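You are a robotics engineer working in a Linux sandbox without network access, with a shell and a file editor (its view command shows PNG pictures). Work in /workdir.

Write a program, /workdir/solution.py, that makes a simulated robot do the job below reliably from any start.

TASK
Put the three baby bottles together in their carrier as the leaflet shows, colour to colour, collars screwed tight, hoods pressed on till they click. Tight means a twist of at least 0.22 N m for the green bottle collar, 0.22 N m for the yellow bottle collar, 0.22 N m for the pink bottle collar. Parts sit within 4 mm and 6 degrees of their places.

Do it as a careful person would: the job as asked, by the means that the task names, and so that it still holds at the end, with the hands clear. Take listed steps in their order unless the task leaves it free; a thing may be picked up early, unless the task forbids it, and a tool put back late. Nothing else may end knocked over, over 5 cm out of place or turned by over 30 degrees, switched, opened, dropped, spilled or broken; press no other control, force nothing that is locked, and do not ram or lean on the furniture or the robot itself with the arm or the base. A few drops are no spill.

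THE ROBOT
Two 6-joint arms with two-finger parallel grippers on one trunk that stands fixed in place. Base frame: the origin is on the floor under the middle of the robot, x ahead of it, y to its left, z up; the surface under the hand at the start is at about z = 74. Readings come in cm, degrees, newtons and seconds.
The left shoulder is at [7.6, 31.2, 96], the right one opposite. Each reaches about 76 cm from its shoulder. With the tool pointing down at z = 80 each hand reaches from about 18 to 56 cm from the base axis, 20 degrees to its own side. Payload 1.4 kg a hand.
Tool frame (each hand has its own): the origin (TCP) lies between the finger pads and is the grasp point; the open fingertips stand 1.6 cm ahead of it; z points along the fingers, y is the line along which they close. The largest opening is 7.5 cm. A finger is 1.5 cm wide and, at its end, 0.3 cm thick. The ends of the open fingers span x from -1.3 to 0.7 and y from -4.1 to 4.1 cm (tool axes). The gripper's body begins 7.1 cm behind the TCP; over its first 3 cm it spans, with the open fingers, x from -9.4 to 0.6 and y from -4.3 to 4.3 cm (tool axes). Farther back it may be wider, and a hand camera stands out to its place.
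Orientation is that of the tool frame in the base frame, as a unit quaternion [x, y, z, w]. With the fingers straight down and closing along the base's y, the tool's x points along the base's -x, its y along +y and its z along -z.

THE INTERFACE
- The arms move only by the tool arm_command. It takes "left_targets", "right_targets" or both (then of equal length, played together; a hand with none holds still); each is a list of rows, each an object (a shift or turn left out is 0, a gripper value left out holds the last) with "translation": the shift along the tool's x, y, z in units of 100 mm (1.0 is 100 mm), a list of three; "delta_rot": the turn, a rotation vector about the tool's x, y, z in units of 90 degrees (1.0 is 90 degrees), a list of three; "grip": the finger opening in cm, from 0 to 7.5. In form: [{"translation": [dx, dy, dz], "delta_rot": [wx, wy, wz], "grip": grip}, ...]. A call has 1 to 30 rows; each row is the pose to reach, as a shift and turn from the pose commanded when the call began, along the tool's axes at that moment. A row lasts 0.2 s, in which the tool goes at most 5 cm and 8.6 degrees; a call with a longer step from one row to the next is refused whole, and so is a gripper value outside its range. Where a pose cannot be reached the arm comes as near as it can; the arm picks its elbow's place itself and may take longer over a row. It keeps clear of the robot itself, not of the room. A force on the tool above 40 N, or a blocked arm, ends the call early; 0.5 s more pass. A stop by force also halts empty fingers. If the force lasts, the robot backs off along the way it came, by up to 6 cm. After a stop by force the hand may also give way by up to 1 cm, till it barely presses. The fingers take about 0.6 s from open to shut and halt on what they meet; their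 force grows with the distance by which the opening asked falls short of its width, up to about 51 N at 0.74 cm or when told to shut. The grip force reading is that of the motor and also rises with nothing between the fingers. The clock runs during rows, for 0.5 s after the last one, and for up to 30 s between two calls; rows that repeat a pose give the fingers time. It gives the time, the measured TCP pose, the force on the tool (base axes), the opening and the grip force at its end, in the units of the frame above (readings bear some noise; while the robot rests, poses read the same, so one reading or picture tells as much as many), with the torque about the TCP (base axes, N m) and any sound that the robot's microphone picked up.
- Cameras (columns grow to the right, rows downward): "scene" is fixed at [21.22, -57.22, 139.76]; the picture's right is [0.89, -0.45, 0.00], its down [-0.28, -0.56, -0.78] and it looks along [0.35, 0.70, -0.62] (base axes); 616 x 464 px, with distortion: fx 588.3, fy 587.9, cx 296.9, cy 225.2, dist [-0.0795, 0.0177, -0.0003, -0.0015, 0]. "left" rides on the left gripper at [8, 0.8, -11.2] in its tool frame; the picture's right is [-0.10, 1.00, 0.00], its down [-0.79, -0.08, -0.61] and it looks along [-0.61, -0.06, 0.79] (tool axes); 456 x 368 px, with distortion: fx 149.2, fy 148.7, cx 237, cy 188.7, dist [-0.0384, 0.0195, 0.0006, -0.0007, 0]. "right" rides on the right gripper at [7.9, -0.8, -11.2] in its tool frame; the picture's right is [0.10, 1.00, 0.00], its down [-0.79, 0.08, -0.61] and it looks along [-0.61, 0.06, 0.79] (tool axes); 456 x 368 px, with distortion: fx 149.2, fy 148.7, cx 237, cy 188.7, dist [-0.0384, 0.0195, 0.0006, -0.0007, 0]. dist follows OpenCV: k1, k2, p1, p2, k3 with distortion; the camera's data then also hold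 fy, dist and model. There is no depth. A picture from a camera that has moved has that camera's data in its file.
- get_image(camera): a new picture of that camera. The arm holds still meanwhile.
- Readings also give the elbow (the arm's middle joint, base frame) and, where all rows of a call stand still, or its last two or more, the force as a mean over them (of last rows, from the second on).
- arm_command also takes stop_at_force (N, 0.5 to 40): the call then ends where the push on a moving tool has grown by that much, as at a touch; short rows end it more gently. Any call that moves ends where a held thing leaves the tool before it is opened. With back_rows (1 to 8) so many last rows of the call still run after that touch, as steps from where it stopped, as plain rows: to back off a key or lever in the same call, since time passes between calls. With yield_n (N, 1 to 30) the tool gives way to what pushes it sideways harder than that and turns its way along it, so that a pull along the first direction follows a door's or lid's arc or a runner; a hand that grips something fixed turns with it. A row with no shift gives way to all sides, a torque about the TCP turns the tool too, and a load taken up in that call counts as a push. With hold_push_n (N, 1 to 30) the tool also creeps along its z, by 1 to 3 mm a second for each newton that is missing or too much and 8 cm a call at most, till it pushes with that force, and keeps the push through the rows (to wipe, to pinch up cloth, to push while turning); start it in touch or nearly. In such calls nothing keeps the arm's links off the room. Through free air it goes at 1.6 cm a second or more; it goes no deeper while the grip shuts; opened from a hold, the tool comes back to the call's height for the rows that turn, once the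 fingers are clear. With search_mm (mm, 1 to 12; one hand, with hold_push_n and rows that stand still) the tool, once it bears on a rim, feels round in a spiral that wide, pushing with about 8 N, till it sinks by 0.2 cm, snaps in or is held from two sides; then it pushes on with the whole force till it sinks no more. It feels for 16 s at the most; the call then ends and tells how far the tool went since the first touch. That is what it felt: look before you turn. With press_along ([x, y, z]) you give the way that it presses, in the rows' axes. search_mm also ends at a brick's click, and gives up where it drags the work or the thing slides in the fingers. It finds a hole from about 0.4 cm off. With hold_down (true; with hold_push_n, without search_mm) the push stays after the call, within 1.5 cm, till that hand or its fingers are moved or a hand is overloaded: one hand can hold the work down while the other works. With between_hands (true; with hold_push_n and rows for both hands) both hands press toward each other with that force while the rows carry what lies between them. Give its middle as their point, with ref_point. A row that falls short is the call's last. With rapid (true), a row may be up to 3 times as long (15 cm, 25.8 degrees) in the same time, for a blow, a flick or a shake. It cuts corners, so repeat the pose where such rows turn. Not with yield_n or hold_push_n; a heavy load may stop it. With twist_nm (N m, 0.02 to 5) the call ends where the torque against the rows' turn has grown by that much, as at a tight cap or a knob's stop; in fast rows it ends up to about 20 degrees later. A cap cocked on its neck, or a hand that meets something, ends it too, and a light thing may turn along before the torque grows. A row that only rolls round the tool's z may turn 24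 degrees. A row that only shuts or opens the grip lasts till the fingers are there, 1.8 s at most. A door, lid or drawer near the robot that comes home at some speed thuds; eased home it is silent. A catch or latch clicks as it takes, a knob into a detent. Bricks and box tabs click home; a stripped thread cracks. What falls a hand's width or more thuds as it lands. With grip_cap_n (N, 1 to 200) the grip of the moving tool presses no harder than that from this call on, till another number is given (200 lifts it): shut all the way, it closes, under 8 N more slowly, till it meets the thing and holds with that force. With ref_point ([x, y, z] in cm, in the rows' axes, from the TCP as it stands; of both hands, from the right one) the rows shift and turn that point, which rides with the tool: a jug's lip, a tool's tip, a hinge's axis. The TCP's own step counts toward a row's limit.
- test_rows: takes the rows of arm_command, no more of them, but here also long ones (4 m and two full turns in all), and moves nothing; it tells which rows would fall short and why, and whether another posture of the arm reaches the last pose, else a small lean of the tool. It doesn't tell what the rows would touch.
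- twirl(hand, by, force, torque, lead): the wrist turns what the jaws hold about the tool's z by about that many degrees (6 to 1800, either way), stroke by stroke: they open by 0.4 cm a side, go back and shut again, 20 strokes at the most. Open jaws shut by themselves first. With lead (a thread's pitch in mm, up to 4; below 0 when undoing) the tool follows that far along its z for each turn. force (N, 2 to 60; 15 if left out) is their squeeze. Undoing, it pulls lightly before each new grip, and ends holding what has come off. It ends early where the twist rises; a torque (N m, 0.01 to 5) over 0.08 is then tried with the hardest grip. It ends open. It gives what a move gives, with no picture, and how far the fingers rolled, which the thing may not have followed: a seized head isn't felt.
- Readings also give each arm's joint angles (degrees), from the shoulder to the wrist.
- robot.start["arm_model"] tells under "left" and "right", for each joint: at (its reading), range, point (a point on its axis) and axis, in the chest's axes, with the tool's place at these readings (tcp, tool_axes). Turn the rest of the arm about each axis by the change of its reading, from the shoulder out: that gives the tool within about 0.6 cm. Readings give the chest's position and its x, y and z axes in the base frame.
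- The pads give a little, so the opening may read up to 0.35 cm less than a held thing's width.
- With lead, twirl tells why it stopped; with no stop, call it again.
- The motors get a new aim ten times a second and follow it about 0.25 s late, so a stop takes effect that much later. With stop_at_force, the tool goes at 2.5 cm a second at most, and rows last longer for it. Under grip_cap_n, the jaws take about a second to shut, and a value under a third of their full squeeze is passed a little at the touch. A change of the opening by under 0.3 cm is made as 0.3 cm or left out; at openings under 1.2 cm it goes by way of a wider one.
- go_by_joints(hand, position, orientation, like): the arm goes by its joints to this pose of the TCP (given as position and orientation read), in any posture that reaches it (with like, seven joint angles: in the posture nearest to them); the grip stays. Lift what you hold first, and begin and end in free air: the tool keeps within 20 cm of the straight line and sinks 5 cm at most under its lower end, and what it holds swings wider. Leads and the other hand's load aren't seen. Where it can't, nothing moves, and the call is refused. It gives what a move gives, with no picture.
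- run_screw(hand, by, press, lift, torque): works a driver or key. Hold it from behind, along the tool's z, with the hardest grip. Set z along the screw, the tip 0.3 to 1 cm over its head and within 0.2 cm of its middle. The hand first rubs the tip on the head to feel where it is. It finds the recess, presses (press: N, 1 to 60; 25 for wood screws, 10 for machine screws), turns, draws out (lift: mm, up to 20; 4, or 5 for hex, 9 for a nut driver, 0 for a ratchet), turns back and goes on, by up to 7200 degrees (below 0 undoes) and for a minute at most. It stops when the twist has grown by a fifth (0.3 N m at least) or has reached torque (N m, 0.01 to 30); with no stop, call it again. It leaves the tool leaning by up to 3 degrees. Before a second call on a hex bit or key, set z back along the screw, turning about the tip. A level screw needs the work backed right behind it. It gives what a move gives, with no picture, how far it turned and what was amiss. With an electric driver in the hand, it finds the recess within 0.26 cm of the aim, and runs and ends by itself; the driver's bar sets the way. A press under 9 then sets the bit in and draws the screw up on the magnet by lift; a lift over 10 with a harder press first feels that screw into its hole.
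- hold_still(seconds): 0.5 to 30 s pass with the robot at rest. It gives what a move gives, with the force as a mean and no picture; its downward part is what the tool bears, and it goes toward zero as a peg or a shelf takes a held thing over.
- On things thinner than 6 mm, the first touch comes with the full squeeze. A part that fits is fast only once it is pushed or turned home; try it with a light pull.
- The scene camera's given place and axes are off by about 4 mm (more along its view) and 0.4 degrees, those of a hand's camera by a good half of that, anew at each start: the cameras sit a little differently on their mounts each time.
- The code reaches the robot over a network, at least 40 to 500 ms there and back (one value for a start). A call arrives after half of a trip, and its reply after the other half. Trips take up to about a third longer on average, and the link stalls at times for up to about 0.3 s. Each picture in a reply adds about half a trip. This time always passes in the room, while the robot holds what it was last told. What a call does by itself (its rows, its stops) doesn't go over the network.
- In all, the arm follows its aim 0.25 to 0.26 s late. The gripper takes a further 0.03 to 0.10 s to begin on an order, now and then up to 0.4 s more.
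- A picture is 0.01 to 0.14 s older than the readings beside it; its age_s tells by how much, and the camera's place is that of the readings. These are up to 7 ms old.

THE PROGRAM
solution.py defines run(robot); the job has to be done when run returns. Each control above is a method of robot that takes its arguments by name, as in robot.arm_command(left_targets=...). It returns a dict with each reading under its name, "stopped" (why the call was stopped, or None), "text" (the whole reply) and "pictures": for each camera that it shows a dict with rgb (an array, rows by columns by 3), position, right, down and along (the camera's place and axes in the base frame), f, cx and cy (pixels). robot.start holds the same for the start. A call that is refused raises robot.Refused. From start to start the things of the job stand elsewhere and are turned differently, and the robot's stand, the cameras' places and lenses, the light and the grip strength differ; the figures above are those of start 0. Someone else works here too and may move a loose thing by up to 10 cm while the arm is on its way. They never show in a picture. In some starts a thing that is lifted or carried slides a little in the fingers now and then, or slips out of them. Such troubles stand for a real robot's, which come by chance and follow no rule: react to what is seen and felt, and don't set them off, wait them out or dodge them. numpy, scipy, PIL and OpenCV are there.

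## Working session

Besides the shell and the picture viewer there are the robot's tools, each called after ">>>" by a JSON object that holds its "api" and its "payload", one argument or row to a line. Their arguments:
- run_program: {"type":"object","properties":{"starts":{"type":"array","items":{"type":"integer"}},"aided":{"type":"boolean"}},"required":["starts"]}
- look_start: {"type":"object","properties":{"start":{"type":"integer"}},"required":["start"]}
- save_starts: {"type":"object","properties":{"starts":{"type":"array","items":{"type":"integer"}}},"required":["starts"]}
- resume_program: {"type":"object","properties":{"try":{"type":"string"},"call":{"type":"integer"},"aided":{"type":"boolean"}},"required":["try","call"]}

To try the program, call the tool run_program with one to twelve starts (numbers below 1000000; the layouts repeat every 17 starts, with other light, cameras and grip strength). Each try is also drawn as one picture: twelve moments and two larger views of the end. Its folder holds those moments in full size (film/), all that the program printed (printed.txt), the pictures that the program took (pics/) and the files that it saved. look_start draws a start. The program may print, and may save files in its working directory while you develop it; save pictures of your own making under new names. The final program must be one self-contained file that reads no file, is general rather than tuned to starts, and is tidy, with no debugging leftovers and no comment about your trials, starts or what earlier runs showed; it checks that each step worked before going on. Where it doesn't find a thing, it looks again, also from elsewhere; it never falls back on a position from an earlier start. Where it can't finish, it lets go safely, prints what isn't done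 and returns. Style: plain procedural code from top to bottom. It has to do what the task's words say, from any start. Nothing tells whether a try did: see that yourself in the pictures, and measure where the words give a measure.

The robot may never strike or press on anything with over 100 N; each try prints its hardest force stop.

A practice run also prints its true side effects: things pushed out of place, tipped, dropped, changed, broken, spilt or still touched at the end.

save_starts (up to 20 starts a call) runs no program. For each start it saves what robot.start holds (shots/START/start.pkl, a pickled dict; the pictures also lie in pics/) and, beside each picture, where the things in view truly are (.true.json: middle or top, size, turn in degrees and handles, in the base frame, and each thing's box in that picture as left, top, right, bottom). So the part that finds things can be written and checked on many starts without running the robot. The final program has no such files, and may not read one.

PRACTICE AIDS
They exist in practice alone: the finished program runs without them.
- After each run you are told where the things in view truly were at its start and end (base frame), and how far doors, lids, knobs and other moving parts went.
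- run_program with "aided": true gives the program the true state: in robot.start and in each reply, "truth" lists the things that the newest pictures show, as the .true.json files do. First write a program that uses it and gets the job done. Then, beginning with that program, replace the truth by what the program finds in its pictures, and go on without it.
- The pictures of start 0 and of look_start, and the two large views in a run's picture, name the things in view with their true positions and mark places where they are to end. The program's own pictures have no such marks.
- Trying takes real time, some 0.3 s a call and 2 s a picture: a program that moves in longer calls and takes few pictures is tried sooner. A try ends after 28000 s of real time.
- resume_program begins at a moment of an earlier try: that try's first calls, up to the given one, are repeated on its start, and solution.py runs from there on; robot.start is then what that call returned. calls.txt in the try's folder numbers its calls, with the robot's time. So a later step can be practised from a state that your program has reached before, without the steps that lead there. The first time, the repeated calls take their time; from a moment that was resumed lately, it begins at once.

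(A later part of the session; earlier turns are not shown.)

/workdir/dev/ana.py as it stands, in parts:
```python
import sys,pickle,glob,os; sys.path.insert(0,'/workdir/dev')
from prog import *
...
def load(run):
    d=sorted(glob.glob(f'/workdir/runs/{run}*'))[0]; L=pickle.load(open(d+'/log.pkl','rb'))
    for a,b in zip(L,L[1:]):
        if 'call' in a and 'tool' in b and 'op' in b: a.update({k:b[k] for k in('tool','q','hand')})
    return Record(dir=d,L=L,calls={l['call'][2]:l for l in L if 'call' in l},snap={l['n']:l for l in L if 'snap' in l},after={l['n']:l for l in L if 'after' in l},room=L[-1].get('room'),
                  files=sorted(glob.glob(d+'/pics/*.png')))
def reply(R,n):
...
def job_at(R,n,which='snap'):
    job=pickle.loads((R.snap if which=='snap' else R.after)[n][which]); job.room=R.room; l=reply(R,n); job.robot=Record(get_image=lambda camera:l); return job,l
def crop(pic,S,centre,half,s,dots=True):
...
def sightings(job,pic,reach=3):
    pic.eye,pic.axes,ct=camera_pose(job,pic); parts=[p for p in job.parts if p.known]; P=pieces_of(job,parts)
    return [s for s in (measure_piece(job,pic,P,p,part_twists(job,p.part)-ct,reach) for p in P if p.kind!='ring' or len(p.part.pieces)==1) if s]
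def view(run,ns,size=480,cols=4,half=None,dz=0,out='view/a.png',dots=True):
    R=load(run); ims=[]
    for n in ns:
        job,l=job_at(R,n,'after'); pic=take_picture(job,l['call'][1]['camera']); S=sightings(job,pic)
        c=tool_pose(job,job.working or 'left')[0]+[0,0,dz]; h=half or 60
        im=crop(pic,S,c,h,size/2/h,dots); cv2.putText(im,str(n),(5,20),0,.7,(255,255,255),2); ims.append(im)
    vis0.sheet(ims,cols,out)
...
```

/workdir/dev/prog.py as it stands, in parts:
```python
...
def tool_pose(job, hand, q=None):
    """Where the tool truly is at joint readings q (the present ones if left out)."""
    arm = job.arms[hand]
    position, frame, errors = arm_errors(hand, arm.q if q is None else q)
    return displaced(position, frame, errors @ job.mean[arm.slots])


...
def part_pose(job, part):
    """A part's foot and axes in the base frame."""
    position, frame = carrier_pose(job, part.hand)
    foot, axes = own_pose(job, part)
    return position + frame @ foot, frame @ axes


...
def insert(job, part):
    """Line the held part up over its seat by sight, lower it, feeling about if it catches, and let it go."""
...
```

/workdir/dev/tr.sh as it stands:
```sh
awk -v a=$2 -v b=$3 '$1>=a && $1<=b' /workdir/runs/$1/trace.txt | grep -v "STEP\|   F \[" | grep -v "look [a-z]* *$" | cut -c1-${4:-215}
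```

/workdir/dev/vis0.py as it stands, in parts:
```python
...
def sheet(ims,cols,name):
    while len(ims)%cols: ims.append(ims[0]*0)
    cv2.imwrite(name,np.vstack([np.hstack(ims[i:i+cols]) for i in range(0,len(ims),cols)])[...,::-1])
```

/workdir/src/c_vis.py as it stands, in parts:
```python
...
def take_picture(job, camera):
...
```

>>> {"api": "run_program", "payload": {
  "starts": [1,4,3,6,8,11,12,14],
  "aided": true
}}

```text
start 1: the program ran to its end; ended at 1315 s after 756 calls; force stops 0; side effects: none; picture: runs/038_start1/film.png
truly, at the start (base frame, cm): bottle carrier middle [42.8, 2.8, 75.9], turned -83.0 degrees; green sleeved bottle middle [25.2, 27.3, 79.6], turned -7.0 degrees; vent tube middle [33.3, 29.8, 79.3], turned -90.0 degrees; teat middle [25.4, 4.4, 76.1], turned 5.0 degrees; yellow sleeved bottle middle [23.0, 16.6, 79.6], turned 94.0 degrees; vent tube middle [39.8, 29.8, 79.3], turned -90.0 degrees; teat middle [30.6, -34.3, 76.1], turned -47.0 degrees; pink sleeved bottle middle [31.4, 16.1, 79.6], turned 139.0 degrees; vent tube middle [46.3, 29.8, 79.3], turned -90.0 degrees; teat middle [54.1, 8.9, 76.1], turned 173.0 degrees; green bottle collar middle [64.1, -30.1, 75.3], turned -81.0 degrees; green bottle hood middle [30.6, -24.5, 76.0], turned 22.0 degrees; yellow bottle collar middle [32.5, -4.8, 75.3], turned -117.0 degrees; yellow bottle hood middle [56.7, -4.6, 76.0], turned 32.0 degrees; pink bottle collar middle [44.4, -29.7, 75.3], turned 9.0 degrees; pink bottle hood middle [24.4, -14.0, 76.0], turned -140.0 degrees
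truly, at the end (base frame, cm): bottle carrier middle [42.9, 2.8, 75.9], turned -83.0 degrees; green sleeved bottle middle [41.8, 10.9, 80.3], turned -50.0 degrees; vent tube middle [43.8, -5.0, 81.9], turned -160.0 degrees; yellow sleeved bottle middle [42.9, 2.8, 80.3], turned 67.0 degrees; vent tube middle [43.0, 2.8, 81.9], turned -133.0 degrees; pink sleeved bottle middle [43.8, -5.0, 80.3], turned 115.0 degrees; vent tube middle [41.8, 10.9, 81.9], turned -137.0 degrees; green bottle collar middle [41.8, 10.9, 86.2], turned 84.0 degrees; green bottle hood middle [41.8, 10.9, 88.9], turned 52.0 degrees; yellow bottle collar middle [42.9, 2.8, 86.2], turned 14.0 degrees; yellow bottle hood middle [42.9, 2.8, 88.9], turned 44.0 degrees; pink bottle collar middle [43.8, -5.0, 86.2], turned 143.0 degrees; pink bottle hood middle [43.8, -5.0, 88.9], turned 175.0 degrees; drying stand middle [39.8, 29.8, 76.5], turned -90.0 degrees; teal baby t-shirt middle [44.0, -70.7, 76.0], its own corners (two of the hem, then the upper outer ends) [[41.7, -72.0, 74.1], [36.6, -64.7, 75.0], [39.9, -68.5, 74.8], [51.9, -77.4, 74.1]], the middle of its top edge [44.2, -59.0, 74.2], 32% lying open
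All three bottles are put together.

start 4: the program ran to its end; ended at 1477 s after 863 calls; force stops 0; side effects: none; picture: runs/038_start4/film.png
truly, at the start (base frame, cm): bottle carrier middle [38.3, 11.3, 75.9], turned -89.0 degrees; green sleeved bottle middle [27.0, 13.0, 79.6], turned -83.0 degrees; vent tube middle [29.8, 36.9, 79.3], turned -64.0 degrees; teat middle [40.3, -8.2, 76.1], turned 87.0 degrees; yellow sleeved bottle middle [26.1, 25.5, 79.6], turned -51.0 degrees; vent tube middle [35.7, 39.7, 79.3], turned -64.0 degrees; teat middle [47.7, -1.9, 76.1], turned 100.0 degrees; pink sleeved bottle middle [47.9, 20.6, 79.6], turned 73.0 degrees; vent tube middle [41.5, 42.5, 79.3], turned -64.0 degrees; teat middle [30.4, 4.2, 76.1], turned -15.0 degrees; green bottle collar middle [42.1, -20.8, 75.3], turned 89.0 degrees; green bottle hood middle [20.0, -5.4, 76.0], turned -134.0 degrees; yellow bottle collar middle [36.7, -33.7, 75.3], turned -71.0 degrees; yellow bottle hood middle [29.8, -8.7, 76.0], turned 160.0 degrees; pink bottle collar middle [56.4, -30.8, 75.3], turned -25.0 degrees; pink bottle hood middle [19.5, -15.7, 76.0], turned 61.0 degrees
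truly, at the end (base frame, cm): bottle carrier middle [38.4, 11.4, 75.9], turned -89.0 degrees; green sleeved bottle middle [38.2, 19.4, 80.3], turned -66.0 degrees; vent tube middle [38.5, 3.5, 81.9], turned -146.0 degrees; yellow sleeved bottle middle [38.3, 11.3, 80.3], turned -76.0 degrees; vent tube middle [38.4, 11.4, 81.9], turned -125.0 degrees; pink sleeved bottle middle [38.4, 3.4, 80.3], turned 16.0 degrees; vent tube middle [38.2, 19.5, 81.9], turned -100.0 degrees; green bottle collar middle [38.2, 19.4, 86.2], turned -134.0 degrees; green bottle hood middle [38.2, 19.4, 88.9], turned -90.0 degrees; yellow bottle collar middle [38.3, 11.3, 86.2], turned 96.0 degrees; yellow bottle hood middle [38.3, 11.3, 88.9], turned 145.0 degrees; pink bottle collar middle [38.4, 3.4, 86.2], turned 113.0 degrees; pink bottle hood middle [38.4, 3.4, 88.9], turned 14.0 degrees; drying stand middle [35.7, 39.7, 76.5], turned -64.0 degrees; teal baby t-shirt middle [39.0, -65.7, 76.0], its own corners (two of the hem, then the upper outer ends) [[36.7, -67.0, 74.1], [31.6, -59.7, 75.0], [34.9, -63.6, 74.8], [46.9, -72.4, 74.1]], the middle of its top edge [39.2, -54.0, 74.2], 32% lying open
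Trouble: the right hand does not get into place
Trouble: the green collar can not be seated as it is held
All three bottles are put together.

start 3: the program ran to its end; ended at 2817 s after 1049 calls; force stops 0; side effects: none; picture: runs/038_start3/film.png
truly, at the start (base frame, cm): bottle carrier middle [44.0, 11.5, 75.9], turned -168.0 degrees; green sleeved bottle middle [49.5, 30.6, 79.6], turned -100.0 degrees; vent tube middle [27.9, 41.2, 79.3], turned -126.0 degrees; teat middle [43.6, -13.6, 76.1], turned 110.0 degrees; yellow sleeved bottle middle [40.0, -1.8, 79.6], turned 80.0 degrees; vent tube middle [33.2, 37.4, 79.3], turned -126.0 degrees; teat middle [46.9, -19.6, 76.1], turned -110.0 degrees; pink sleeved bottle middle [23.6, 18.7, 79.6], turned 159.0 degrees; vent tube middle [38.4, 33.7, 79.3], turned -126.0 degrees; teat middle [31.8, -29.7, 76.1], turned -70.0 degrees; green bottle collar middle [53.8, -33.2, 75.3], turned 91.0 degrees; green bottle hood middle [31.6, -17.1, 76.0], turned 79.0 degrees; yellow bottle collar middle [51.0, -5.3, 75.3], turned 173.0 degrees; yellow bottle hood middle [29.0, -39.6, 76.0], turned 102.0 degrees; pink bottle collar middle [26.2, 2.4, 75.3], turned -146.0 degrees; pink bottle hood middle [24.8, -7.4, 76.0], turned -172.0 degrees
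truly, at the end (base frame, cm): bottle carrier middle [43.8, 11.6, 75.9], turned -168.0 degrees; green sleeved bottle middle [51.1, 13.6, 80.6], turned -108.0 degrees; vent tube middle [50.8, 13.8, 82.1], turned -155.0 degrees; teat middle [58.0, 11.9, 75.5], turned -102.0 degrees; yellow sleeved bottle middle [43.8, 11.7, 80.3], turned 97.0 degrees; vent tube middle [43.9, 11.7, 81.9], turned -170.0 degrees; teat middle [58.0, 4.8, 75.1], turned 49.0 degrees; pink sleeved bottle middle [35.9, 9.9, 80.3], turned 160.0 degrees; vent tube middle [35.9, 9.9, 81.9], turned -160.0 degrees; teat middle [49.8, 14.3, 88.2], turned -35.0 degrees; green bottle collar middle [53.8, -33.2, 75.3], turned 91.0 degrees; green bottle hood middle [31.6, -17.1, 76.0], turned 79.0 degrees; yellow bottle collar middle [51.0, -5.3, 75.3], turned 173.0 degrees; yellow bottle hood middle [29.0, -39.6, 76.0], turned 102.0 degrees; pink bottle collar middle [26.2, 2.4, 75.3], turned -146.0 degrees; pink bottle hood middle [24.8, -7.4, 76.0], turned -172.0 degrees
Trouble: the white teat does not sit right
Trouble: the white teat is not to be seen where it was
Trouble: no hand can take the white teat to its place
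Trouble: the white teat does not sit right
Trouble: the white teat has moved
Trouble: the green bottle is not to be seen where it was
Trouble: the green bottle is not to be seen where it was
Trouble: the right hand does not reach so far
Trouble: the white teat can not be seated as it is held
Trouble: the white teat does not sit right
Trouble: the white teat is not to be seen where it was
Trouble: no hand can take the white teat to its place
Trouble: the left arm was stopped: stopped in row 1 (left hand): the held thing left the tool; the commanded pose is now the measured one
Trouble: the white teat is not to be seen where it was
Trouble: no hand can take the white teat to its place
Trouble: no hand can take the white teat to its place
Trouble: no hand can take the white teat to its place
Trouble: no hand can take the white teat to its place
Trouble: no hand can take the white teat to its place
Trouble: no hand can take the white teat to its place
Trouble: no hand can take the white teat to its place
Trouble: no hand can take the white teat to its place
Trouble: no hand can take the white teat to its place
Trouble: no hand can take the white teat to its place
Trouble: no hand can take the white teat to its place
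Trouble: no hand can take the white teat to its place
Trouble: no hand can take the white teat to its place
Trouble: no hand can take the white teat to its place
Trouble: no hand can take the white teat to its place
Trouble: no hand can take the white teat to its place
Trouble: no hand can take the white teat to its place
Trouble: no hand can take the white teat to its place
Trouble: no hand can take the white teat to its place
Trouble: no hand can take the white teat to its place
Trouble: no hand can take the white teat to its place
Trouble: no hand can take the white teat to its place
Not done: the teats, collars, hoods (the white teat does not get onto its seat).

start 6: the program ran to its end; ended at 2242 s after 960 calls; force stops 0; side effects: none; picture: runs/038_start6/film.png
truly, at the start (base frame, cm): bottle carrier middle [51.7, 7.7, 75.9], turned -92.0 degrees; green sleeved bottle middle [57.8, 29.5, 79.6], turned 159.0 degrees; vent tube middle [45.2, 39.9, 79.3], turned -97.0 degrees; teat middle [41.2, -7.1, 76.1], turned 108.0 degrees; yellow sleeved bottle middle [35.6, 47.1, 79.6], turned 34.0 degrees; vent tube middle [51.6, 39.2, 79.3], turned -97.0 degrees; teat middle [31.9, 16.3, 76.1], turned -101.0 degrees; pink sleeved bottle middle [38.8, 24.5, 79.6], turned 75.0 degrees; vent tube middle [58.1, 38.4, 79.3], turned -97.0 degrees; teat middle [60.7, -7.6, 76.1], turned 120.0 degrees; green bottle collar middle [50.8, -9.5, 75.3], turned -55.0 degrees; green bottle hood middle [35.8, -14.9, 76.0], turned -37.0 degrees; yellow bottle collar middle [45.9, -30.4, 75.3], turned -162.0 degrees; yellow bottle hood middle [39.4, 0.3, 76.0], turned 159.0 degrees; pink bottle collar middle [39.5, 11.6, 75.3], turned -177.0 degrees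; pink bottle hood middle [64.1, -36.3, 76.0], turned -78.0 degrees
truly, at the end (base frame, cm): bottle carrier middle [51.7, 7.7, 75.9], turned -92.0 degrees; green sleeved bottle middle [52.0, 15.8, 80.3], turned 144.0 degrees; vent tube middle [51.5, -0.1, 81.9], turned -141.0 degrees; teat middle [51.9, 15.9, 88.1], turned 174.0 degrees; yellow sleeved bottle middle [51.8, 7.7, 80.3], turned -26.0 degrees; vent tube middle [52.0, 15.8, 81.9], turned -125.0 degrees; teat middle [51.5, -0.1, 88.1], turned -85.0 degrees; pink sleeved bottle middle [51.4, -0.2, 80.3], turned 63.0 degrees; vent tube middle [51.8, 7.8, 81.9], turned -139.0 degrees; teat middle [60.7, -7.6, 76.1], turned 120.0 degrees; green bottle collar middle [50.8, -9.5, 75.3], turned -55.0 degrees; green bottle hood middle [35.8, -14.9, 76.0], turned -37.0 degrees; yellow bottle collar middle [45.9, -30.4, 75.3], turned -162.0 degrees; yellow bottle hood middle [39.4, 0.3, 76.0], turned 159.0 degrees; pink bottle collar middle [39.5, 11.6, 75.3], turned -177.0 degrees; pink bottle hood middle [64.1, -36.3, 76.0], turned -78.0 degrees
Trouble: the yellow ring is not to be found
Trouble: no hand can take the white teat to its place
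Trouble: the pink ring is not to be found
Trouble: no hand can take the white teat to its place
Trouble: the green ring is not to be found
Trouble: the white teat is not to be seen where it was
Trouble: the pink bottle is not to be found
Trouble: the pink bottle is not to be found
Trouble: the white teat is not to be seen where it was
Trouble: no hand can take the white teat to its place
Trouble: the white teat has moved
Trouble: the white teat is not to be seen where it was
Trouble: the green bottle is not to be seen where it was
Trouble: the white teat does not sit right
Trouble: the green bottle is not to be seen where it was
Trouble: the yellow bottle is not to be found
Trouble: the yellow bottle is not to be found
Trouble: the yellow bottle is not to be found
Trouble: the yellow bottle is not to be found
Trouble: the yellow bottle is not to be found
Trouble: the yellow bottle is not to be found
Trouble: no hand can take the white teat to its place
Trouble: no hand can take the white teat to its place
Trouble: no hand can take the white teat to its place
Not done: the teats, collars, hoods (the white teat does not get onto its seat).

start 8: the program ran to its end; ended at 1099 s after 545 calls; force stops 0; side effects: none; picture: runs/038_start8/film.png
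truly, at the start (base frame, cm): bottle carrier middle [56.4, 11.4, 75.9], turned -90.0 degrees; green sleeved bottle middle [33.5, 30.7, 79.6], turned 161.0 degrees; vent tube middle [45.2, 38.0, 79.3], turned -84.0 degrees; teat middle [45.2, 9.6, 76.1], turned 28.0 degrees; yellow sleeved bottle middle [42.6, 22.7, 79.6], turned 0.0 degrees; vent tube middle [51.6, 38.7, 79.3], turned -84.0 degrees; teat middle [42.7, -14.2, 76.1], turned 134.0 degrees; pink sleeved bottle middle [48.9, 49.6, 79.6], turned 67.0 degrees; vent tube middle [58.1, 39.3, 79.3], turned -84.0 degrees; teat middle [39.9, -26.4, 76.1], turned 40.0 degrees; green bottle collar middle [60.5, -5.7, 75.3], turned 177.0 degrees; green bottle hood middle [66.1, -16.4, 76.0], turned -23.0 degrees; yellow bottle collar middle [34.2, 8.7, 75.3], turned 35.0 degrees; yellow bottle hood middle [55.1, -27.1, 76.0], turned -167.0 degrees; pink bottle collar middle [43.6, -2.6, 75.3], turned -178.0 degrees; pink bottle hood middle [52.5, -9.2, 76.0], turned -85.0 degrees
truly, at the end (base frame, cm): bottle carrier middle [56.6, 11.3, 75.9], turned -89.0 degrees; green sleeved bottle middle [56.5, 19.2, 80.3], turned 146.0 degrees; vent tube middle [56.9, 3.4, 81.9], turned -129.0 degrees; teat middle [56.6, 19.2, 88.1], turned 29.0 degrees; yellow sleeved bottle middle [56.6, 11.3, 80.3], turned 0.0 degrees; vent tube middle [56.7, 11.3, 81.9], turned -114.0 degrees; teat middle [56.6, 11.2, 88.1], turned 164.0 degrees; pink sleeved bottle middle [56.9, 3.3, 80.3], turned 0.0 degrees; vent tube middle [56.5, 19.3, 81.9], turned -111.0 degrees; teat middle [56.9, 3.3, 88.1], turned 59.0 degrees; green bottle collar middle [60.5, -5.7, 75.3], turned 177.0 degrees; green bottle hood middle [66.1, -16.4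, 76.0], turned -23.0 degrees; yellow bottle collar middle [34.2, 8.7, 75.3], turned 35.0 degrees; yellow bottle hood middle [55.1, -27.1, 76.0], turned -167.0 degrees; pink bottle collar middle [56.9, 3.3, 86.2], turned -14.0 degrees; pink bottle hood middle [52.5, -9.2, 76.0], turned -85.0 degrees
Trouble: the white teat does not sit right
Trouble: the left arm was stopped: out of reach
Trouble: the left hand does not get into place
Trouble: the left hand does not get into place
Trouble: the left hand does not get into place
Trouble: the left hand does not get into place
Not done: the collars, hoods (the left hand does not get into place).

start 11: the program ran to its end; ended at 1556 s after 845 calls; force stops 0; side effects: none; picture: runs/038_start11/film.png
truly, at the start (base frame, cm): bottle carrier middle [48.0, 10.0, 75.9], turned -90.0 degrees; green sleeved bottle middle [34.3, 28.9, 79.6], turned 122.0 degrees; vent tube middle [41.8, 44.6, 79.3], turned -98.0 degrees; teat middle [47.5, -7.9, 76.1], turned 147.0 degrees; yellow sleeved bottle middle [58.3, 17.3, 79.6], turned 59.0 degrees; vent tube middle [48.3, 43.7, 79.3], turned -98.0 degrees; teat middle [37.6, 16.9, 76.1], turned 48.0 degrees; pink sleeved bottle middle [37.8, 2.9, 79.6], turned 119.0 degrees; vent tube middle [54.7, 42.8, 79.3], turned -98.0 degrees; teat middle [29.9, -18.1, 76.1], turned 139.0 degrees; green bottle collar middle [30.7, -32.9, 75.3], turned -167.0 degrees; green bottle hood middle [37.1, -24.1, 76.0], turned -99.0 degrees; yellow bottle collar middle [36.5, -7.3, 75.3], turned -148.0 degrees; yellow bottle hood middle [57.8, 3.5, 76.0], turned -152.0 degrees; pink bottle collar middle [56.3, -10.8, 75.3], turned -127.0 degrees; pink bottle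 hood middle [51.0, -19.4, 76.0], turned 164.0 degrees
truly, at the end (base frame, cm): bottle carrier middle [48.1, 9.9, 75.9], turned -90.0 degrees; green sleeved bottle middle [48.3, 17.9, 80.3], turned 90.0 degrees; vent tube middle [48.1, 2.0, 81.9], turned -154.0 degrees; yellow sleeved bottle middle [48.0, 9.9, 80.3], turned 26.0 degrees; vent tube middle [48.1, 9.9, 81.9], turned -153.0 degrees; pink sleeved bottle middle [48.2, 2.0, 80.3], turned 96.0 degrees; green bottle collar middle [48.3, 17.9, 86.2], turned -22.0 degrees; green bottle hood middle [48.3, 17.9, 88.9], turned -54.0 degrees; yellow bottle collar middle [48.0, 9.9, 86.2], turned -38.0 degrees; yellow bottle hood middle [48.0, 9.9, 88.9], turned -157.0 degrees; pink bottle collar middle [48.2, 2.0, 86.2], turned 12.0 degrees; pink bottle hood middle [48.2, 2.0, 88.9], turned -166.0 degrees; drying stand middle [48.3, 43.7, 76.5], turned -98.0 degrees; teal baby t-shirt middle [49.0, -65.7, 76.0], its own corners (two of the hem, then the upper outer ends) [[46.7, -67.0, 74.1], [41.6, -59.7, 75.0], [44.9, -63.6, 74.8], [56.9, -72.4, 74.1]], the middle of its top edge [49.2, -54.0, 74.2], 32% lying open
Trouble: the left arm was stopped: stopped in row 6 (left hand): the held thing left the tool; the commanded pose is now the measured one
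All three bottles are put together.

start 12: the program ran to its end; ended at 1631 s after 866 calls; force stops 0; side effects: none; picture: runs/038_start12/film.png
truly, at the start (base frame, cm): bottle carrier middle [53.0, 10.0, 75.9], turned -90.0 degrees; green sleeved bottle middle [63.1, 20.4, 79.6], turned -131.0 degrees; vent tube middle [47.1, 40.2, 79.3], turned -63.0 degrees; teat middle [42.2, 10.1, 76.1], turned 36.0 degrees; yellow sleeved bottle middle [36.6, 28.1, 79.6], turned -119.0 degrees; vent tube middle [52.9, 43.2, 79.3], turned -63.0 degrees; teat middle [61.0, 10.8, 76.1], turned 92.0 degrees; pink sleeved bottle middle [42.9, 2.1, 79.6], turned 56.0 degrees; vent tube middle [58.7, 46.2, 79.3], turned -63.0 degrees; teat middle [46.2, -27.0, 76.1], turned -89.0 degrees; green bottle collar middle [52.2, -34.1, 75.3], turned 155.0 degrees; green bottle hood middle [60.6, -24.8, 76.0], turned -2.0 degrees; yellow bottle collar middle [43.3, 17.2, 75.3], turned -5.0 degrees; yellow bottle hood middle [47.1, -9.0, 76.0], turned -3.0 degrees; pink bottle collar middle [38.9, -10.2, 75.3], turned -11.0 degrees; pink bottle hood middle [42.0, -20.5, 76.0], turned 101.0 degrees
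truly, at the end (base frame, cm): bottle carrier middle [53.4, 9.9, 75.9], turned -90.0 degrees; green sleeved bottle middle [53.5, 17.9, 80.3], turned -144.0 degrees; vent tube middle [53.5, 10.0, 81.9], turned -114.0 degrees; yellow sleeved bottle middle [53.5, 9.9, 80.3], turned -155.0 degrees; vent tube middle [53.5, 1.9, 81.9], turned -108.0 degrees; pink sleeved bottle middle [53.4, 1.8, 80.3], turned 54.0 degrees; vent tube middle [53.6, 17.9, 81.9], turned -105.0 degrees; green bottle collar middle [53.5, 17.9, 86.2], turned -18.0 degrees; green bottle hood middle [53.5, 17.9, 88.9], turned 72.0 degrees; yellow bottle collar middle [53.5, 9.9, 86.2], turned 87.0 degrees; yellow bottle hood middle [53.5, 9.9, 88.9], turned 13.0 degrees; pink bottle collar middle [53.4, 1.8, 86.2], turned 95.0 degrees; pink bottle hood middle [53.4, 1.8, 88.9], turned 117.0 degrees; drying stand middle [52.9, 43.2, 76.5], turned -63.0 degrees; teal baby t-shirt middle [54.0, -65.7, 76.0], its own corners (two of the hem, then the upper outer ends) [[51.7, -67.0, 74.1], [46.6, -59.7, 75.0], [49.9, -63.6, 74.8], [61.9, -72.4, 74.1]], the middle of its top edge [54.2, -54.0, 74.2], 32% lying open
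Trouble: the white teat does not sit right
All three bottles are put together.

start 14: the program ran to its end; ended at 1342 s after 752 calls; force stops 0; side effects: none; picture: runs/038_start14/film.png
truly, at the start (base frame, cm): bottle carrier middle [42.3, 15.5, 75.9], turned -89.0 degrees; green sleeved bottle middle [26.1, 29.4, 79.6], turned 20.0 degrees; vent tube middle [27.4, 39.3, 79.3], turned -92.0 degrees; teat middle [43.3, -3.2, 76.1], turned -129.0 degrees; yellow sleeved bottle middle [52.6, 36.4, 79.6], turned -179.0 degrees; vent tube middle [33.9, 39.1, 79.3], turned -92.0 degrees; teat middle [52.7, -12.9, 76.1], turned 90.0 degrees; pink sleeved bottle middle [52.9, 14.2, 79.6], turned -70.0 degrees; vent tube middle [40.4, 38.8, 79.3], turned -92.0 degrees; teat middle [46.5, -10.3, 76.1], turned -57.0 degrees; green bottle collar middle [27.8, -5.6, 75.3], turned -105.0 degrees; green bottle hood middle [53.9, 0.2, 76.0], turned -93.0 degrees; yellow bottle collar middle [30.8, -16.3, 75.3], turned 172.0 degrees; yellow bottle hood middle [39.7, -29.1, 76.0], turned -18.0 degrees; pink bottle collar middle [29.7, 14.0, 75.3], turned -75.0 degrees; pink bottle hood middle [29.7, -30.8, 76.0], turned 54.0 degrees
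truly, at the end (base frame, cm): bottle carrier middle [42.3, 15.5, 75.9], turned -89.0 degrees; green sleeved bottle middle [42.3, 23.5, 80.3], turned -6.0 degrees; vent tube middle [42.5, 7.5, 81.9], turned -153.0 degrees; yellow sleeved bottle middle [42.4, 15.5, 80.3], turned 148.0 degrees; vent tube middle [42.4, 15.5, 81.9], turned -148.0 degrees; pink sleeved bottle middle [42.4, 7.4, 80.3], turned -101.0 degrees; vent tube middle [42.2, 23.4, 81.9], turned -128.0 degrees; green bottle collar middle [42.3, 23.5, 86.2], turned 63.0 degrees; green bottle hood middle [42.3, 23.5, 88.9], turned -107.0 degrees; yellow bottle collar middle [42.4, 15.5, 86.2], turned -62.0 degrees; yellow bottle hood middle [42.4, 15.5, 88.9], turned 55.0 degrees; pink bottle collar middle [42.4, 7.4, 86.2], turned 40.0 degrees; pink bottle hood middle [42.4, 7.4, 88.9], turned 149.0 degrees; drying stand middle [34.0, 39.0, 76.5], turned -92.0 degrees; teal baby t-shirt middle [44.0, -60.7, 76.0], its own corners (two of the hem, then the upper outer ends) [[41.7, -62.0, 74.1], [36.6, -54.7, 75.0], [39.9, -58.5, 74.8], [51.9, -67.4, 74.1]], the middle of its top edge [44.2, -49.0, 74.2], 32% lying open
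All three bottles are put together.
```

```bash
cd /workdir; grep "TROUBLE\| FIT \|SURVEY\|ASIDE" runs/038_start3/trace.txt | cut -c1-110 | head -40; sh dev/tr.sh 038_start3 205 275
```

```text
20 SURVEY [('rg', 0.81), ('ry', 0.62), ('rp', 0.87), ('bg', 0.78), ('by', 0.86), ('bp', 0.93), ('vb', 0.95), (
20 FIT green bottle -> green try 1 t 39.6 cpu 19
54 FIT yellow bottle -> yellow try 1 t 120.1 cpu 25
86 FIT pink bottle -> pink try 1 t 183.4 cpu 33
115 FIT blue vent -> green try 1 t 239.3 cpu 39
146 FIT blue vent -> yellow try 1 t 298.7 cpu 42
176 FIT blue vent -> pink try 1 t 355.9 cpu 45
206 FIT white teat -> green try 1 t 412.3 cpu 48
238 TROUBLE the white teat does not sit right
239 FIT white teat -> green try 2 t 477.3 cpu 53
242 TROUBLE the white teat is not to be seen where it was
263 SURVEY [('tw', 0.53)]
263 FIT white teat -> green try 3 t 525.6 cpu 85
263 TROUBLE no hand can take the white teat to its place
285 SURVEY [('tw', 0.54)]
285 FIT white teat -> green try 1 t 595.8 cpu 110
321 TROUBLE the white teat does not sit right
322 FIT white teat -> green try 2 t 695.9 cpu 116
325 TROUBLE the white teat has moved
326 FIT white teat -> green try 1 t 703.8 cpu 118
342 TROUBLE the green bottle is not to be seen where it was
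365 SURVEY [('bg', 0.78), ('by', 0.58), ('bp', 0.73)]
365 FIT white teat -> green try 2 t 788.2 cpu 129
368 TROUBLE the green bottle is not to be seen where it was
391 SURVEY [('bg', 0.62)]
391 FIT white teat -> green try 3 t 841.9 cpu 133
394 TROUBLE the right hand does not reach so far
395 FIT white teat -> green try 4 t 851.0 cpu 134
395 TROUBLE the white teat can not be seated as it is held
409 FIT white teat -> green try 5 t 877.5 cpu 135
443 TROUBLE the white teat does not sit right
446 FIT white teat -> green try 6 t 956.0 cpu 142
449 TROUBLE the white teat is not to be seen where it was
472 SURVEY [('tw', 0.55)]
472 FIT white teat -> green try 7 t 1009.2 cpu 175
472 TROUBLE no hand can take the white teat to its place
494 SURVEY [('tw', 0.55)]
494 FIT white teat -> green try 3 t 1080.2 cpu 201
534 TROUBLE the left arm was stopped: stopped in row 1 (left hand): the held thing left the tool; the commande
537 FIT white teat -> green try 4 t 1190.7 cpu 206
205   look left vent 26/1.00 tilt 0.1/0 e[ 0.09 -0.56  0.12] | bottle 18/0.99 tilt 0.0/0 e[ 0.06 -0.55 -0.  ] | REL [ 0.03 -0.01  0.12] | off [ 0.03 -0.01  0.12]
206   look scene vent 10/1.00 tilt 0.2/0 e[ 0.1  -0.58  0.1 ] | bottle 10/1.00 tilt 0.0/0 e[ 0.07 -0.56 -0.  ] | REL [ 0.03 -0.02  0.1 ] | off [ 0.04 -0.    0.1 ]
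206 FIT white teat -> green try 1 t 412.3 cpu 48
206  plan left lean 45 yaw 300 way [0. 0. 1.] cost 3.6 at [ 31.96 -30.41  74.06] detour []
208   look left teat 80/0.93 tilt 0.1/0 e[ 0.16 -0.71  0.04]
211   look left teat 94/0.48 tilt 0.1/0 e[ 0.16 -0.71  0.04]
215   look left teat 96/0.24 tilt 0.1/0 e[ 0.07 -0.58  0.04] stray tw:96/0.2
221   look left teat* 75/0.63 tilt 0.3/1 e[ 0.07 -0.53  0.14]
222   look scene teat* 0/0.00 tilt 0.3/1 e[ 0.07 -0.52  0.14]
222  picked 1.98
222  insert
224   look scene teat* 0/0.00 tilt 1.3/2 e[ 0.07 -0.64 -0.09] | bottle 0/0.00 tilt 0.1/0 e[ 0.1  -0.58  0.  ] | REL [-0.04 -0.06 -0.09] | off [-0.28  0.22  3.73]
225   look left teat* 82/0.04 tilt 0.8/2 e[ 0.06 -0.46 -0.45] | bottle 34/0.88 tilt 0.1/0 e[ 0.06 -0.58  0.  ] | REL [-0.    0.12 -0.45] | off [-0.23  0.39  3.37] stray tw:82/0.0
228   look left teat* 82/0.10 tilt 0.7/1 e[ 0.1  -0.51 -0.47] | bottle 34/0.94 tilt 0.1/0 e[ 0.05 -0.57  0.  ] | REL [ 0.05  0.06 -0.48] | off [ 0.16 -0.07  1.75] stray tw:82/0.1
232   lower reached -0.01 F [-0.4  0.6  2.5]
237   look left teat 80/0.12 tilt 9.0/0 e[-0.04 -0.3   0.23] | bottle 32/0.94 tilt 0.2/0 e[ 0.01 -0.56  0.  ] | REL [-0.04  0.26  0.23] | off [-0.03 -0.08  0.28] stray tw:80/0.1
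238   look scene teat 0/0.00 tilt 9.0/0 e[-0.04 -0.3   0.23] | bottle 0/0.00 tilt 0.2/0 e[ 0.   -0.55  0.  ] | REL [-0.04  0.26  0.23] | off [-0.03 -0.08  0.28]
238 TROUBLE the white teat does not sit right
238  back_out left
239 FIT white teat -> green try 2 t 477.3 cpu 53
239  plan left lean 20 yaw 0 way [0. 0. 1.] cost 0.6 at [51.68 12.68 86.28] detour []
242   look left teat 70/0.13 tilt 7.8/0 e[-0.03 -0.35  0.19] stray tw:70/0.1
242  DOUBT white teat
242 TROUBLE the white teat is not to be seen where it was
242  back_out left
254   look left  stray by:20/0.4
263   sought white teat [38.81  6.92 75.87] lying -0 centre [40.76  6.91 75.16] true (array([51.7, 13.3, 88.1]), 0)
263 SURVEY [('tw', 0.53)]
263 FIT white teat -> green try 3 t 525.6 cpu 85
263  DOUBT white teat
263 TROUBLE no hand can take the white teat to its place
263  back_out right
```

```bash
cd /workdir && cat > dev/mapv.py <<'E'
import sys; sys.path.insert(0,'/workdir/dev')
from ana import *
# colour half dz RUN:n ... : crop and colour map side by side
col,half,dz=sys.argv[1],int(sys.argv[2]),float(sys.argv[3]); ims=[]; Rs={}
for a in sys.argv[4:]:
    run,n=a.split(':'); n=int(n); R=Rs.get(run) or load(run); Rs[run]=R
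    job,l=job_at(R,n,'after'); pic=take_picture(job,l['call'][1]['camera'])
    p=[p for p in job.parts if p.slots[0] in R.after[n]['focus'][:1]]; c=(part_pose(job,p[0])[0] if p else tool_pose(job,job.working)[0])+[0,0,dz]
    im=crop(pic,[],c,half,110/half); cv2.putText(im,a[4:],(5,15),0,.5,(255,255,255),1); ims.append(im)
    pic.image=np.dstack([pic.maps[col]*255]*3); ims.append(crop(pic,sightings(job,pic) if 0 else [],c,half,110/half))
vis0.sheet(ims,6,'view/a.png')
E
python3 dev/mapv.py white 32 1.5 038_start3:208 038_start3:211 038_start3:215 038_start3:221 038_start3:225 038_start3:228 038_start3:237 038_start3:242 037_start10:320 037_start10:244 036_start0:243 037_start5:316
```

```text
Traceback (most recent call last):
  File "/workdir/dev/mapv.py", line 7, in <module>
    job,l=job_at(R,n,'after'); pic=take_picture(job,l['call'][1]['camera'])
          ~~~~~~^^^^^^^^^^^^^
  File "/workdir/dev/ana.py", line 17, in job_at
    job=pickle.loads((R.snap if which=='snap' else R.after)[n][which]); job.room=R.room; l=reply(R,n); job.robot=Record(get_image=lambda camera:l); return job,l
                                                                                           ~~~~~^^^^^
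  File "/workdir/dev/ana.py", line 14, in reply
    fs=[f for f in R.files if not os.path.basename(f).startswith('000_')]; f=fs[order.index(n)]; assert cam in f,(f,cam)
                                                                                                        ^^^^^^^^
AssertionError: ('/workdir/runs/038_start3/pics/1088_right.png', 'left')
```

View /workdir/view/a.png

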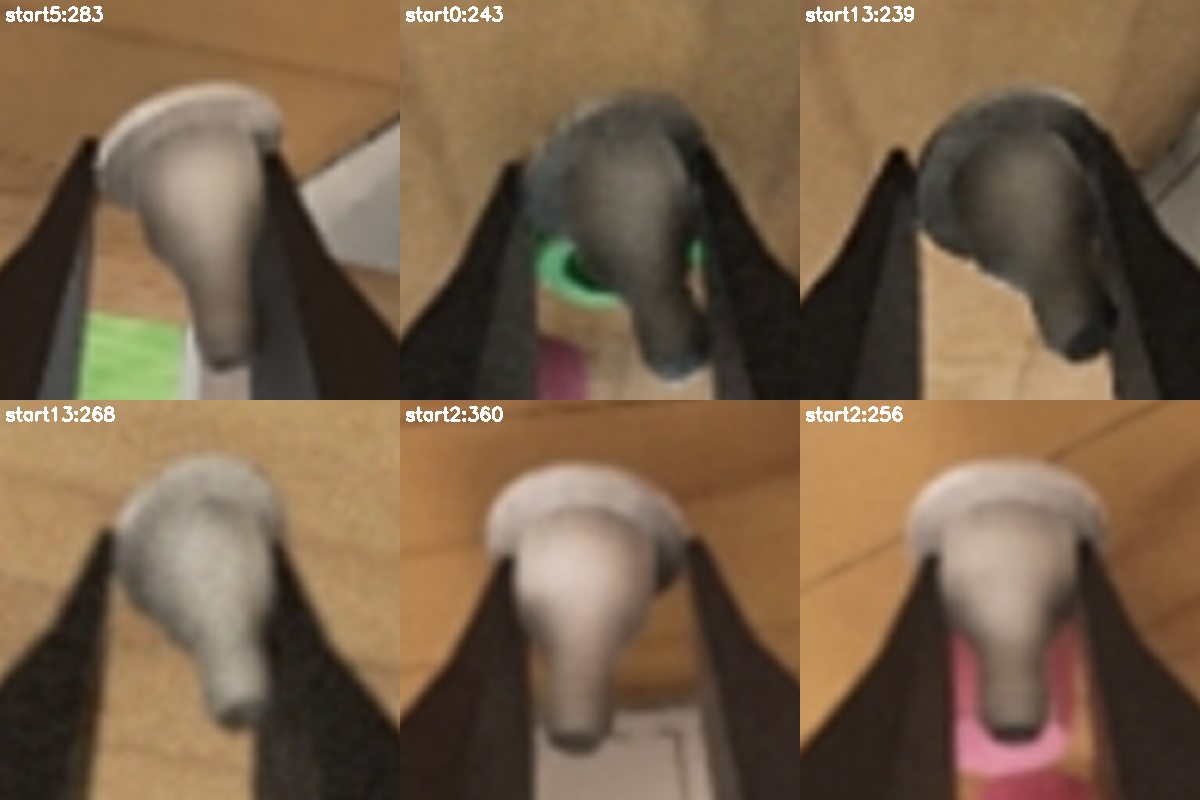

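```bash
cd /workdir && sed -i "s|files=sorted(glob.glob(d+'/pics/\*.png')))|files=sorted(glob.glob(d+'/pics/*.png'),key=lambda f:int(os.path.basename(f).split('_')[0])))|" dev/ana.py && python3 dev/mapv.py white 32 1.5 038_start3:208 038_start3:211 038_start3:215 038_start3:221 038_start3:225 038_start3:228 038_start3:237 038_start3:242 037_start10:320 037_start10:244 036_start0:243 037_start5:316
```

```text
(no output)
```

View /workdir/view/a.png

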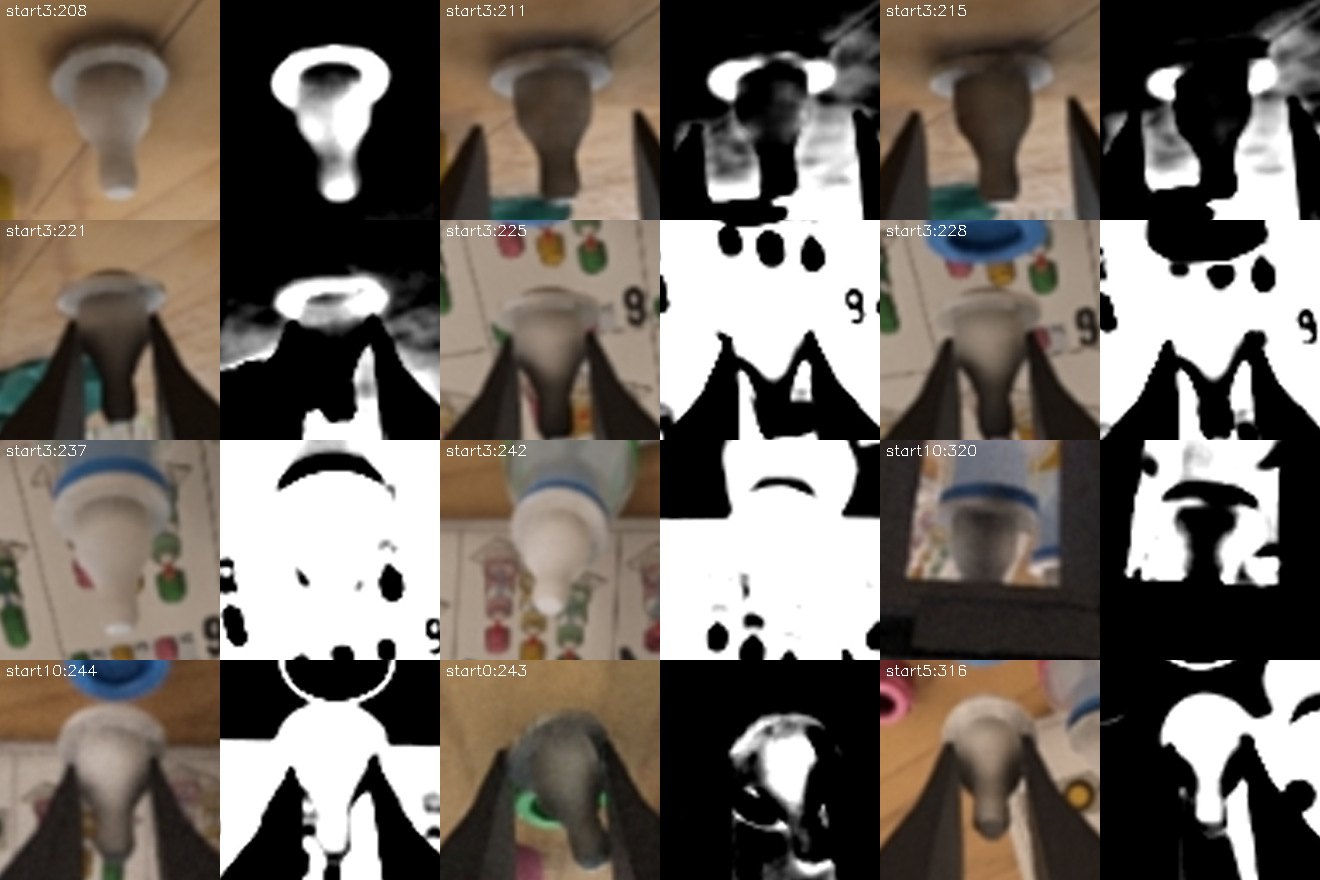

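```bash
cd /workdir && grep "TROUBLE\| FIT \|SURVEY\|ASIDE\|sought" runs/038_start6/trace.txt | cut -c1-330 | head -32; sh dev/tr.sh 038_start8 362 480 | head -50;  grep -n "   F " runs/038_start8/trace.txt | tail -5
```

```text
20   sought yellow ring LOST centre [0. 0. 0.] true (array([51.7,  7.7, 74. ]), 0)
20   sought green hood LOST centre [43.63 -6.47 76.  ] true (array([ 35.8, -14.9,  76. ]), 0)
20 SURVEY [('rg', 0.52), ('ry', 0.0), ('rp', 0.5), ('bg', 0.73), ('by', 0.72), ('bp', 0.7), ('vb', 0.87), ('vb', 0.86), ('vb', 0.84), ('tw', 0.85), ('tw', 0.53), ('tw', 0.47), ('cg', 0.5), ('cy', 0.38), ('cp', 0.8), ('hg', 0.83), ('hy', 0.52), ('hp', 0.39)]
20 TROUBLE the yellow ring is not to be found
42   sought yellow ring [52.76  8.3  74.01] centre [52.76  8.3  74.01] true (array([51.7,  7.7, 74. ]), 0)
42   sought green hood [ 36.91 -14.83  74.  ] centre [ 36.91 -14.83  76.  ] true (array([ 35.8, -14.9,  76. ]), 0)
42 SURVEY [('ry', 0.39), ('hg', 0.39)]
63 SURVEY []
63 ASIDE white teat
63 TROUBLE no hand can take the white teat to its place
85   sought white teat [ 15.55 -20.15  75.87] lying -75 centre [ 16.06 -22.03  75.16] true (array([41.2, -7.1, 76.1]), 0)
85 SURVEY [('tw', 0.58)]
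85 FIT pink bottle -> pink try 1 t 223.7 cpu 123
85 TROUBLE the pink ring is not to be found
107   sought green ring [52.88 16.33 73.99] centre [52.88 16.33 73.99] true (array([51.98, 15.7 , 74.  ]), 0)
107   sought yellow ring LOST centre [52.73  8.27 74.01] true (array([51.7,  7.7, 74. ]), 0)
107   sought pink ring [52.51  0.11 74.01] centre [52.51  0.11 74.01] true (array([51.42, -0.3 , 74.  ]), 0)
107 SURVEY [('rg', 0.52), ('ry', 0.39), ('rp', 0.5)]
107 FIT pink bottle -> pink try 2 t 294.2 cpu 136
181   sought yellow ring [52.77  8.28 74.02] centre [52.77  8.28 74.02] true (array([51.7,  7.7, 74. ]), 0)
181   sought green hood [ 36.94 -14.83  74.  ] centre [ 36.94 -14.83  76.  ] true (array([ 35.8, -14.9,  76. ]), 0)
181 SURVEY [('ry', 0.37), ('hg', 0.38)]
181 ASIDE white teat
181 TROUBLE no hand can take the white teat to its place
203   sought white teat [32.63 16.62 73.99] centre [32.63 16.62 76.07] true (array([31.9, 16.3, 76.1]), 0)
203 SURVEY [('tw', 0.85)]
203 FIT green bottle -> green try 1 t 492.3 cpu 200
203 TROUBLE the green ring is not to be found
225   sought green ring [52.96 16.29 73.99] centre [52.96 16.29 73.99] true (array([51.98, 15.7 , 74.  ]), 0)
225   sought yellow ring [52.78  8.28 74.02] centre [52.78  8.28 74.02] true (array([51.7,  7.7, 74. ]), 0)
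225   sought pink bottle [52.59  0.17 74.68] centre [52.59  0.18 80.28] true (array([51.4, -0.2, 80.3]), 0)
225 SURVEY [('rg', 0.46), ('ry', 0.39), ('bp', 0.38)]
364   look left collar 72/0.97 tilt 0.1/0 e[-0.71 -0.92  0.03]
367   look left collar 74/0.97 tilt 0.1/0 e[-0.71 -0.91  0.03]
373   look left collar* 38/1.00 tilt 1.0/0 e[-0.76 -0.92  0.07]
374   look scene collar* 12/1.00 tilt 1.0/0 e[-0.75 -0.95  0.06]
374  picked 4.54
374  insert
377   look scene collar* 0/0.00 tilt 0.3/0 e[-0.78 -0.82 -0.08] | bottle 20/0.90 tilt 0.2/0 e[-0.81 -0.99 -0.03] | REL [ 0.03  0.18 -0.05] | off [-0.26 -0.12  7.25]
378   look left collar* 45/0.87 tilt 0.6/0 e[-0.81 -0.8  -0.1 ] | bottle 26/0.82 tilt 0.2/0 e[-0.8  -0.98 -0.03] | REL [-0.01  0.18 -0.07] | off [-0.3  -0.12  7.23]
380   look left collar* 45/0.93 tilt 0.6/1 e[-0.76 -0.89 -0.09] | bottle 32/0.92 tilt 0.2/0 e[-0.81 -0.98 -0.03] | REL [ 0.05  0.09 -0.05] | off [-0.24  0.21  2.85]
388   lower reached -0.02 F [-8.2  4.4  2.4]
394   look left collar 54/0.98 tilt 0.3/0 e[-0.75 -0.88  0.01] | bottle 30/0.95 tilt 0.2/0 e[-0.77 -0.88 -0.03] | REL [ 0.01 -0.    0.04] | off [0.03 0.   0.04]
395   look scene collar 0/0.00 tilt 0.3/0 e[-0.75 -0.89  0.01] | bottle 20/0.82 tilt 0.2/0 e[-0.76 -0.88 -0.03] | REL [ 0.01 -0.    0.04] | off [0.03 0.   0.04]
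395 SCREW pink
395  stroke left lean 35 yaw 15 span 75 cost 7.1
398   look left bottle 82/0.96 tilt 0.2/0 e[-0.77 -0.9  -0.03]
401   look left bottle 104/0.97 tilt 0.2/0 e[-0.77 -0.91 -0.03]
412   look left bottle 98/0.94 tilt 0.2/0 e[-0.8  -0.91 -0.03]
425   look left bottle 102/0.91 tilt 0.2/0 e[-0.79 -0.96 -0.03]
437   look left bottle 102/0.91 tilt 0.2/0 e[-0.83 -0.98 -0.03]
446   look left bottle 100/0.97 tilt 0.2/0 e[-0.8  -0.96 -0.03]
458   look left bottle 100/0.94 tilt 0.2/0 e[-0.89 -0.92 -0.03]
468   look left bottle 100/0.94 tilt 0.2/0 e[-0.85 -0.96 -0.03]
477   look left bottle 98/0.93 tilt 0.2/0 e[-0.84 -0.95 -0.03]
260:480    F [-4.   1.5 24.5] T [-0.04  0.11  0.14] op 4.45 p [55.25  2.75 86.08]
261:481    F [-4.5  2.  25.5] T [0.02 0.11 0.16] op 4.45 p [55.18  2.94 85.79]
262:482    F [-6.2  4.1 26.1] T [0.05 0.07 0.11] op 4.45 p [55.29  2.88 85.57]
263:483    F [-4.2  3.7 25.9] T [ 0.02 -0.01  0.09] op 4.45 p [55.33  2.92 85.46]
264:484    F [-6.8  3.8 12.9] T [ 0.17  0.04 -0.06] op 4.45 p [55.66  2.73 86.55]
```

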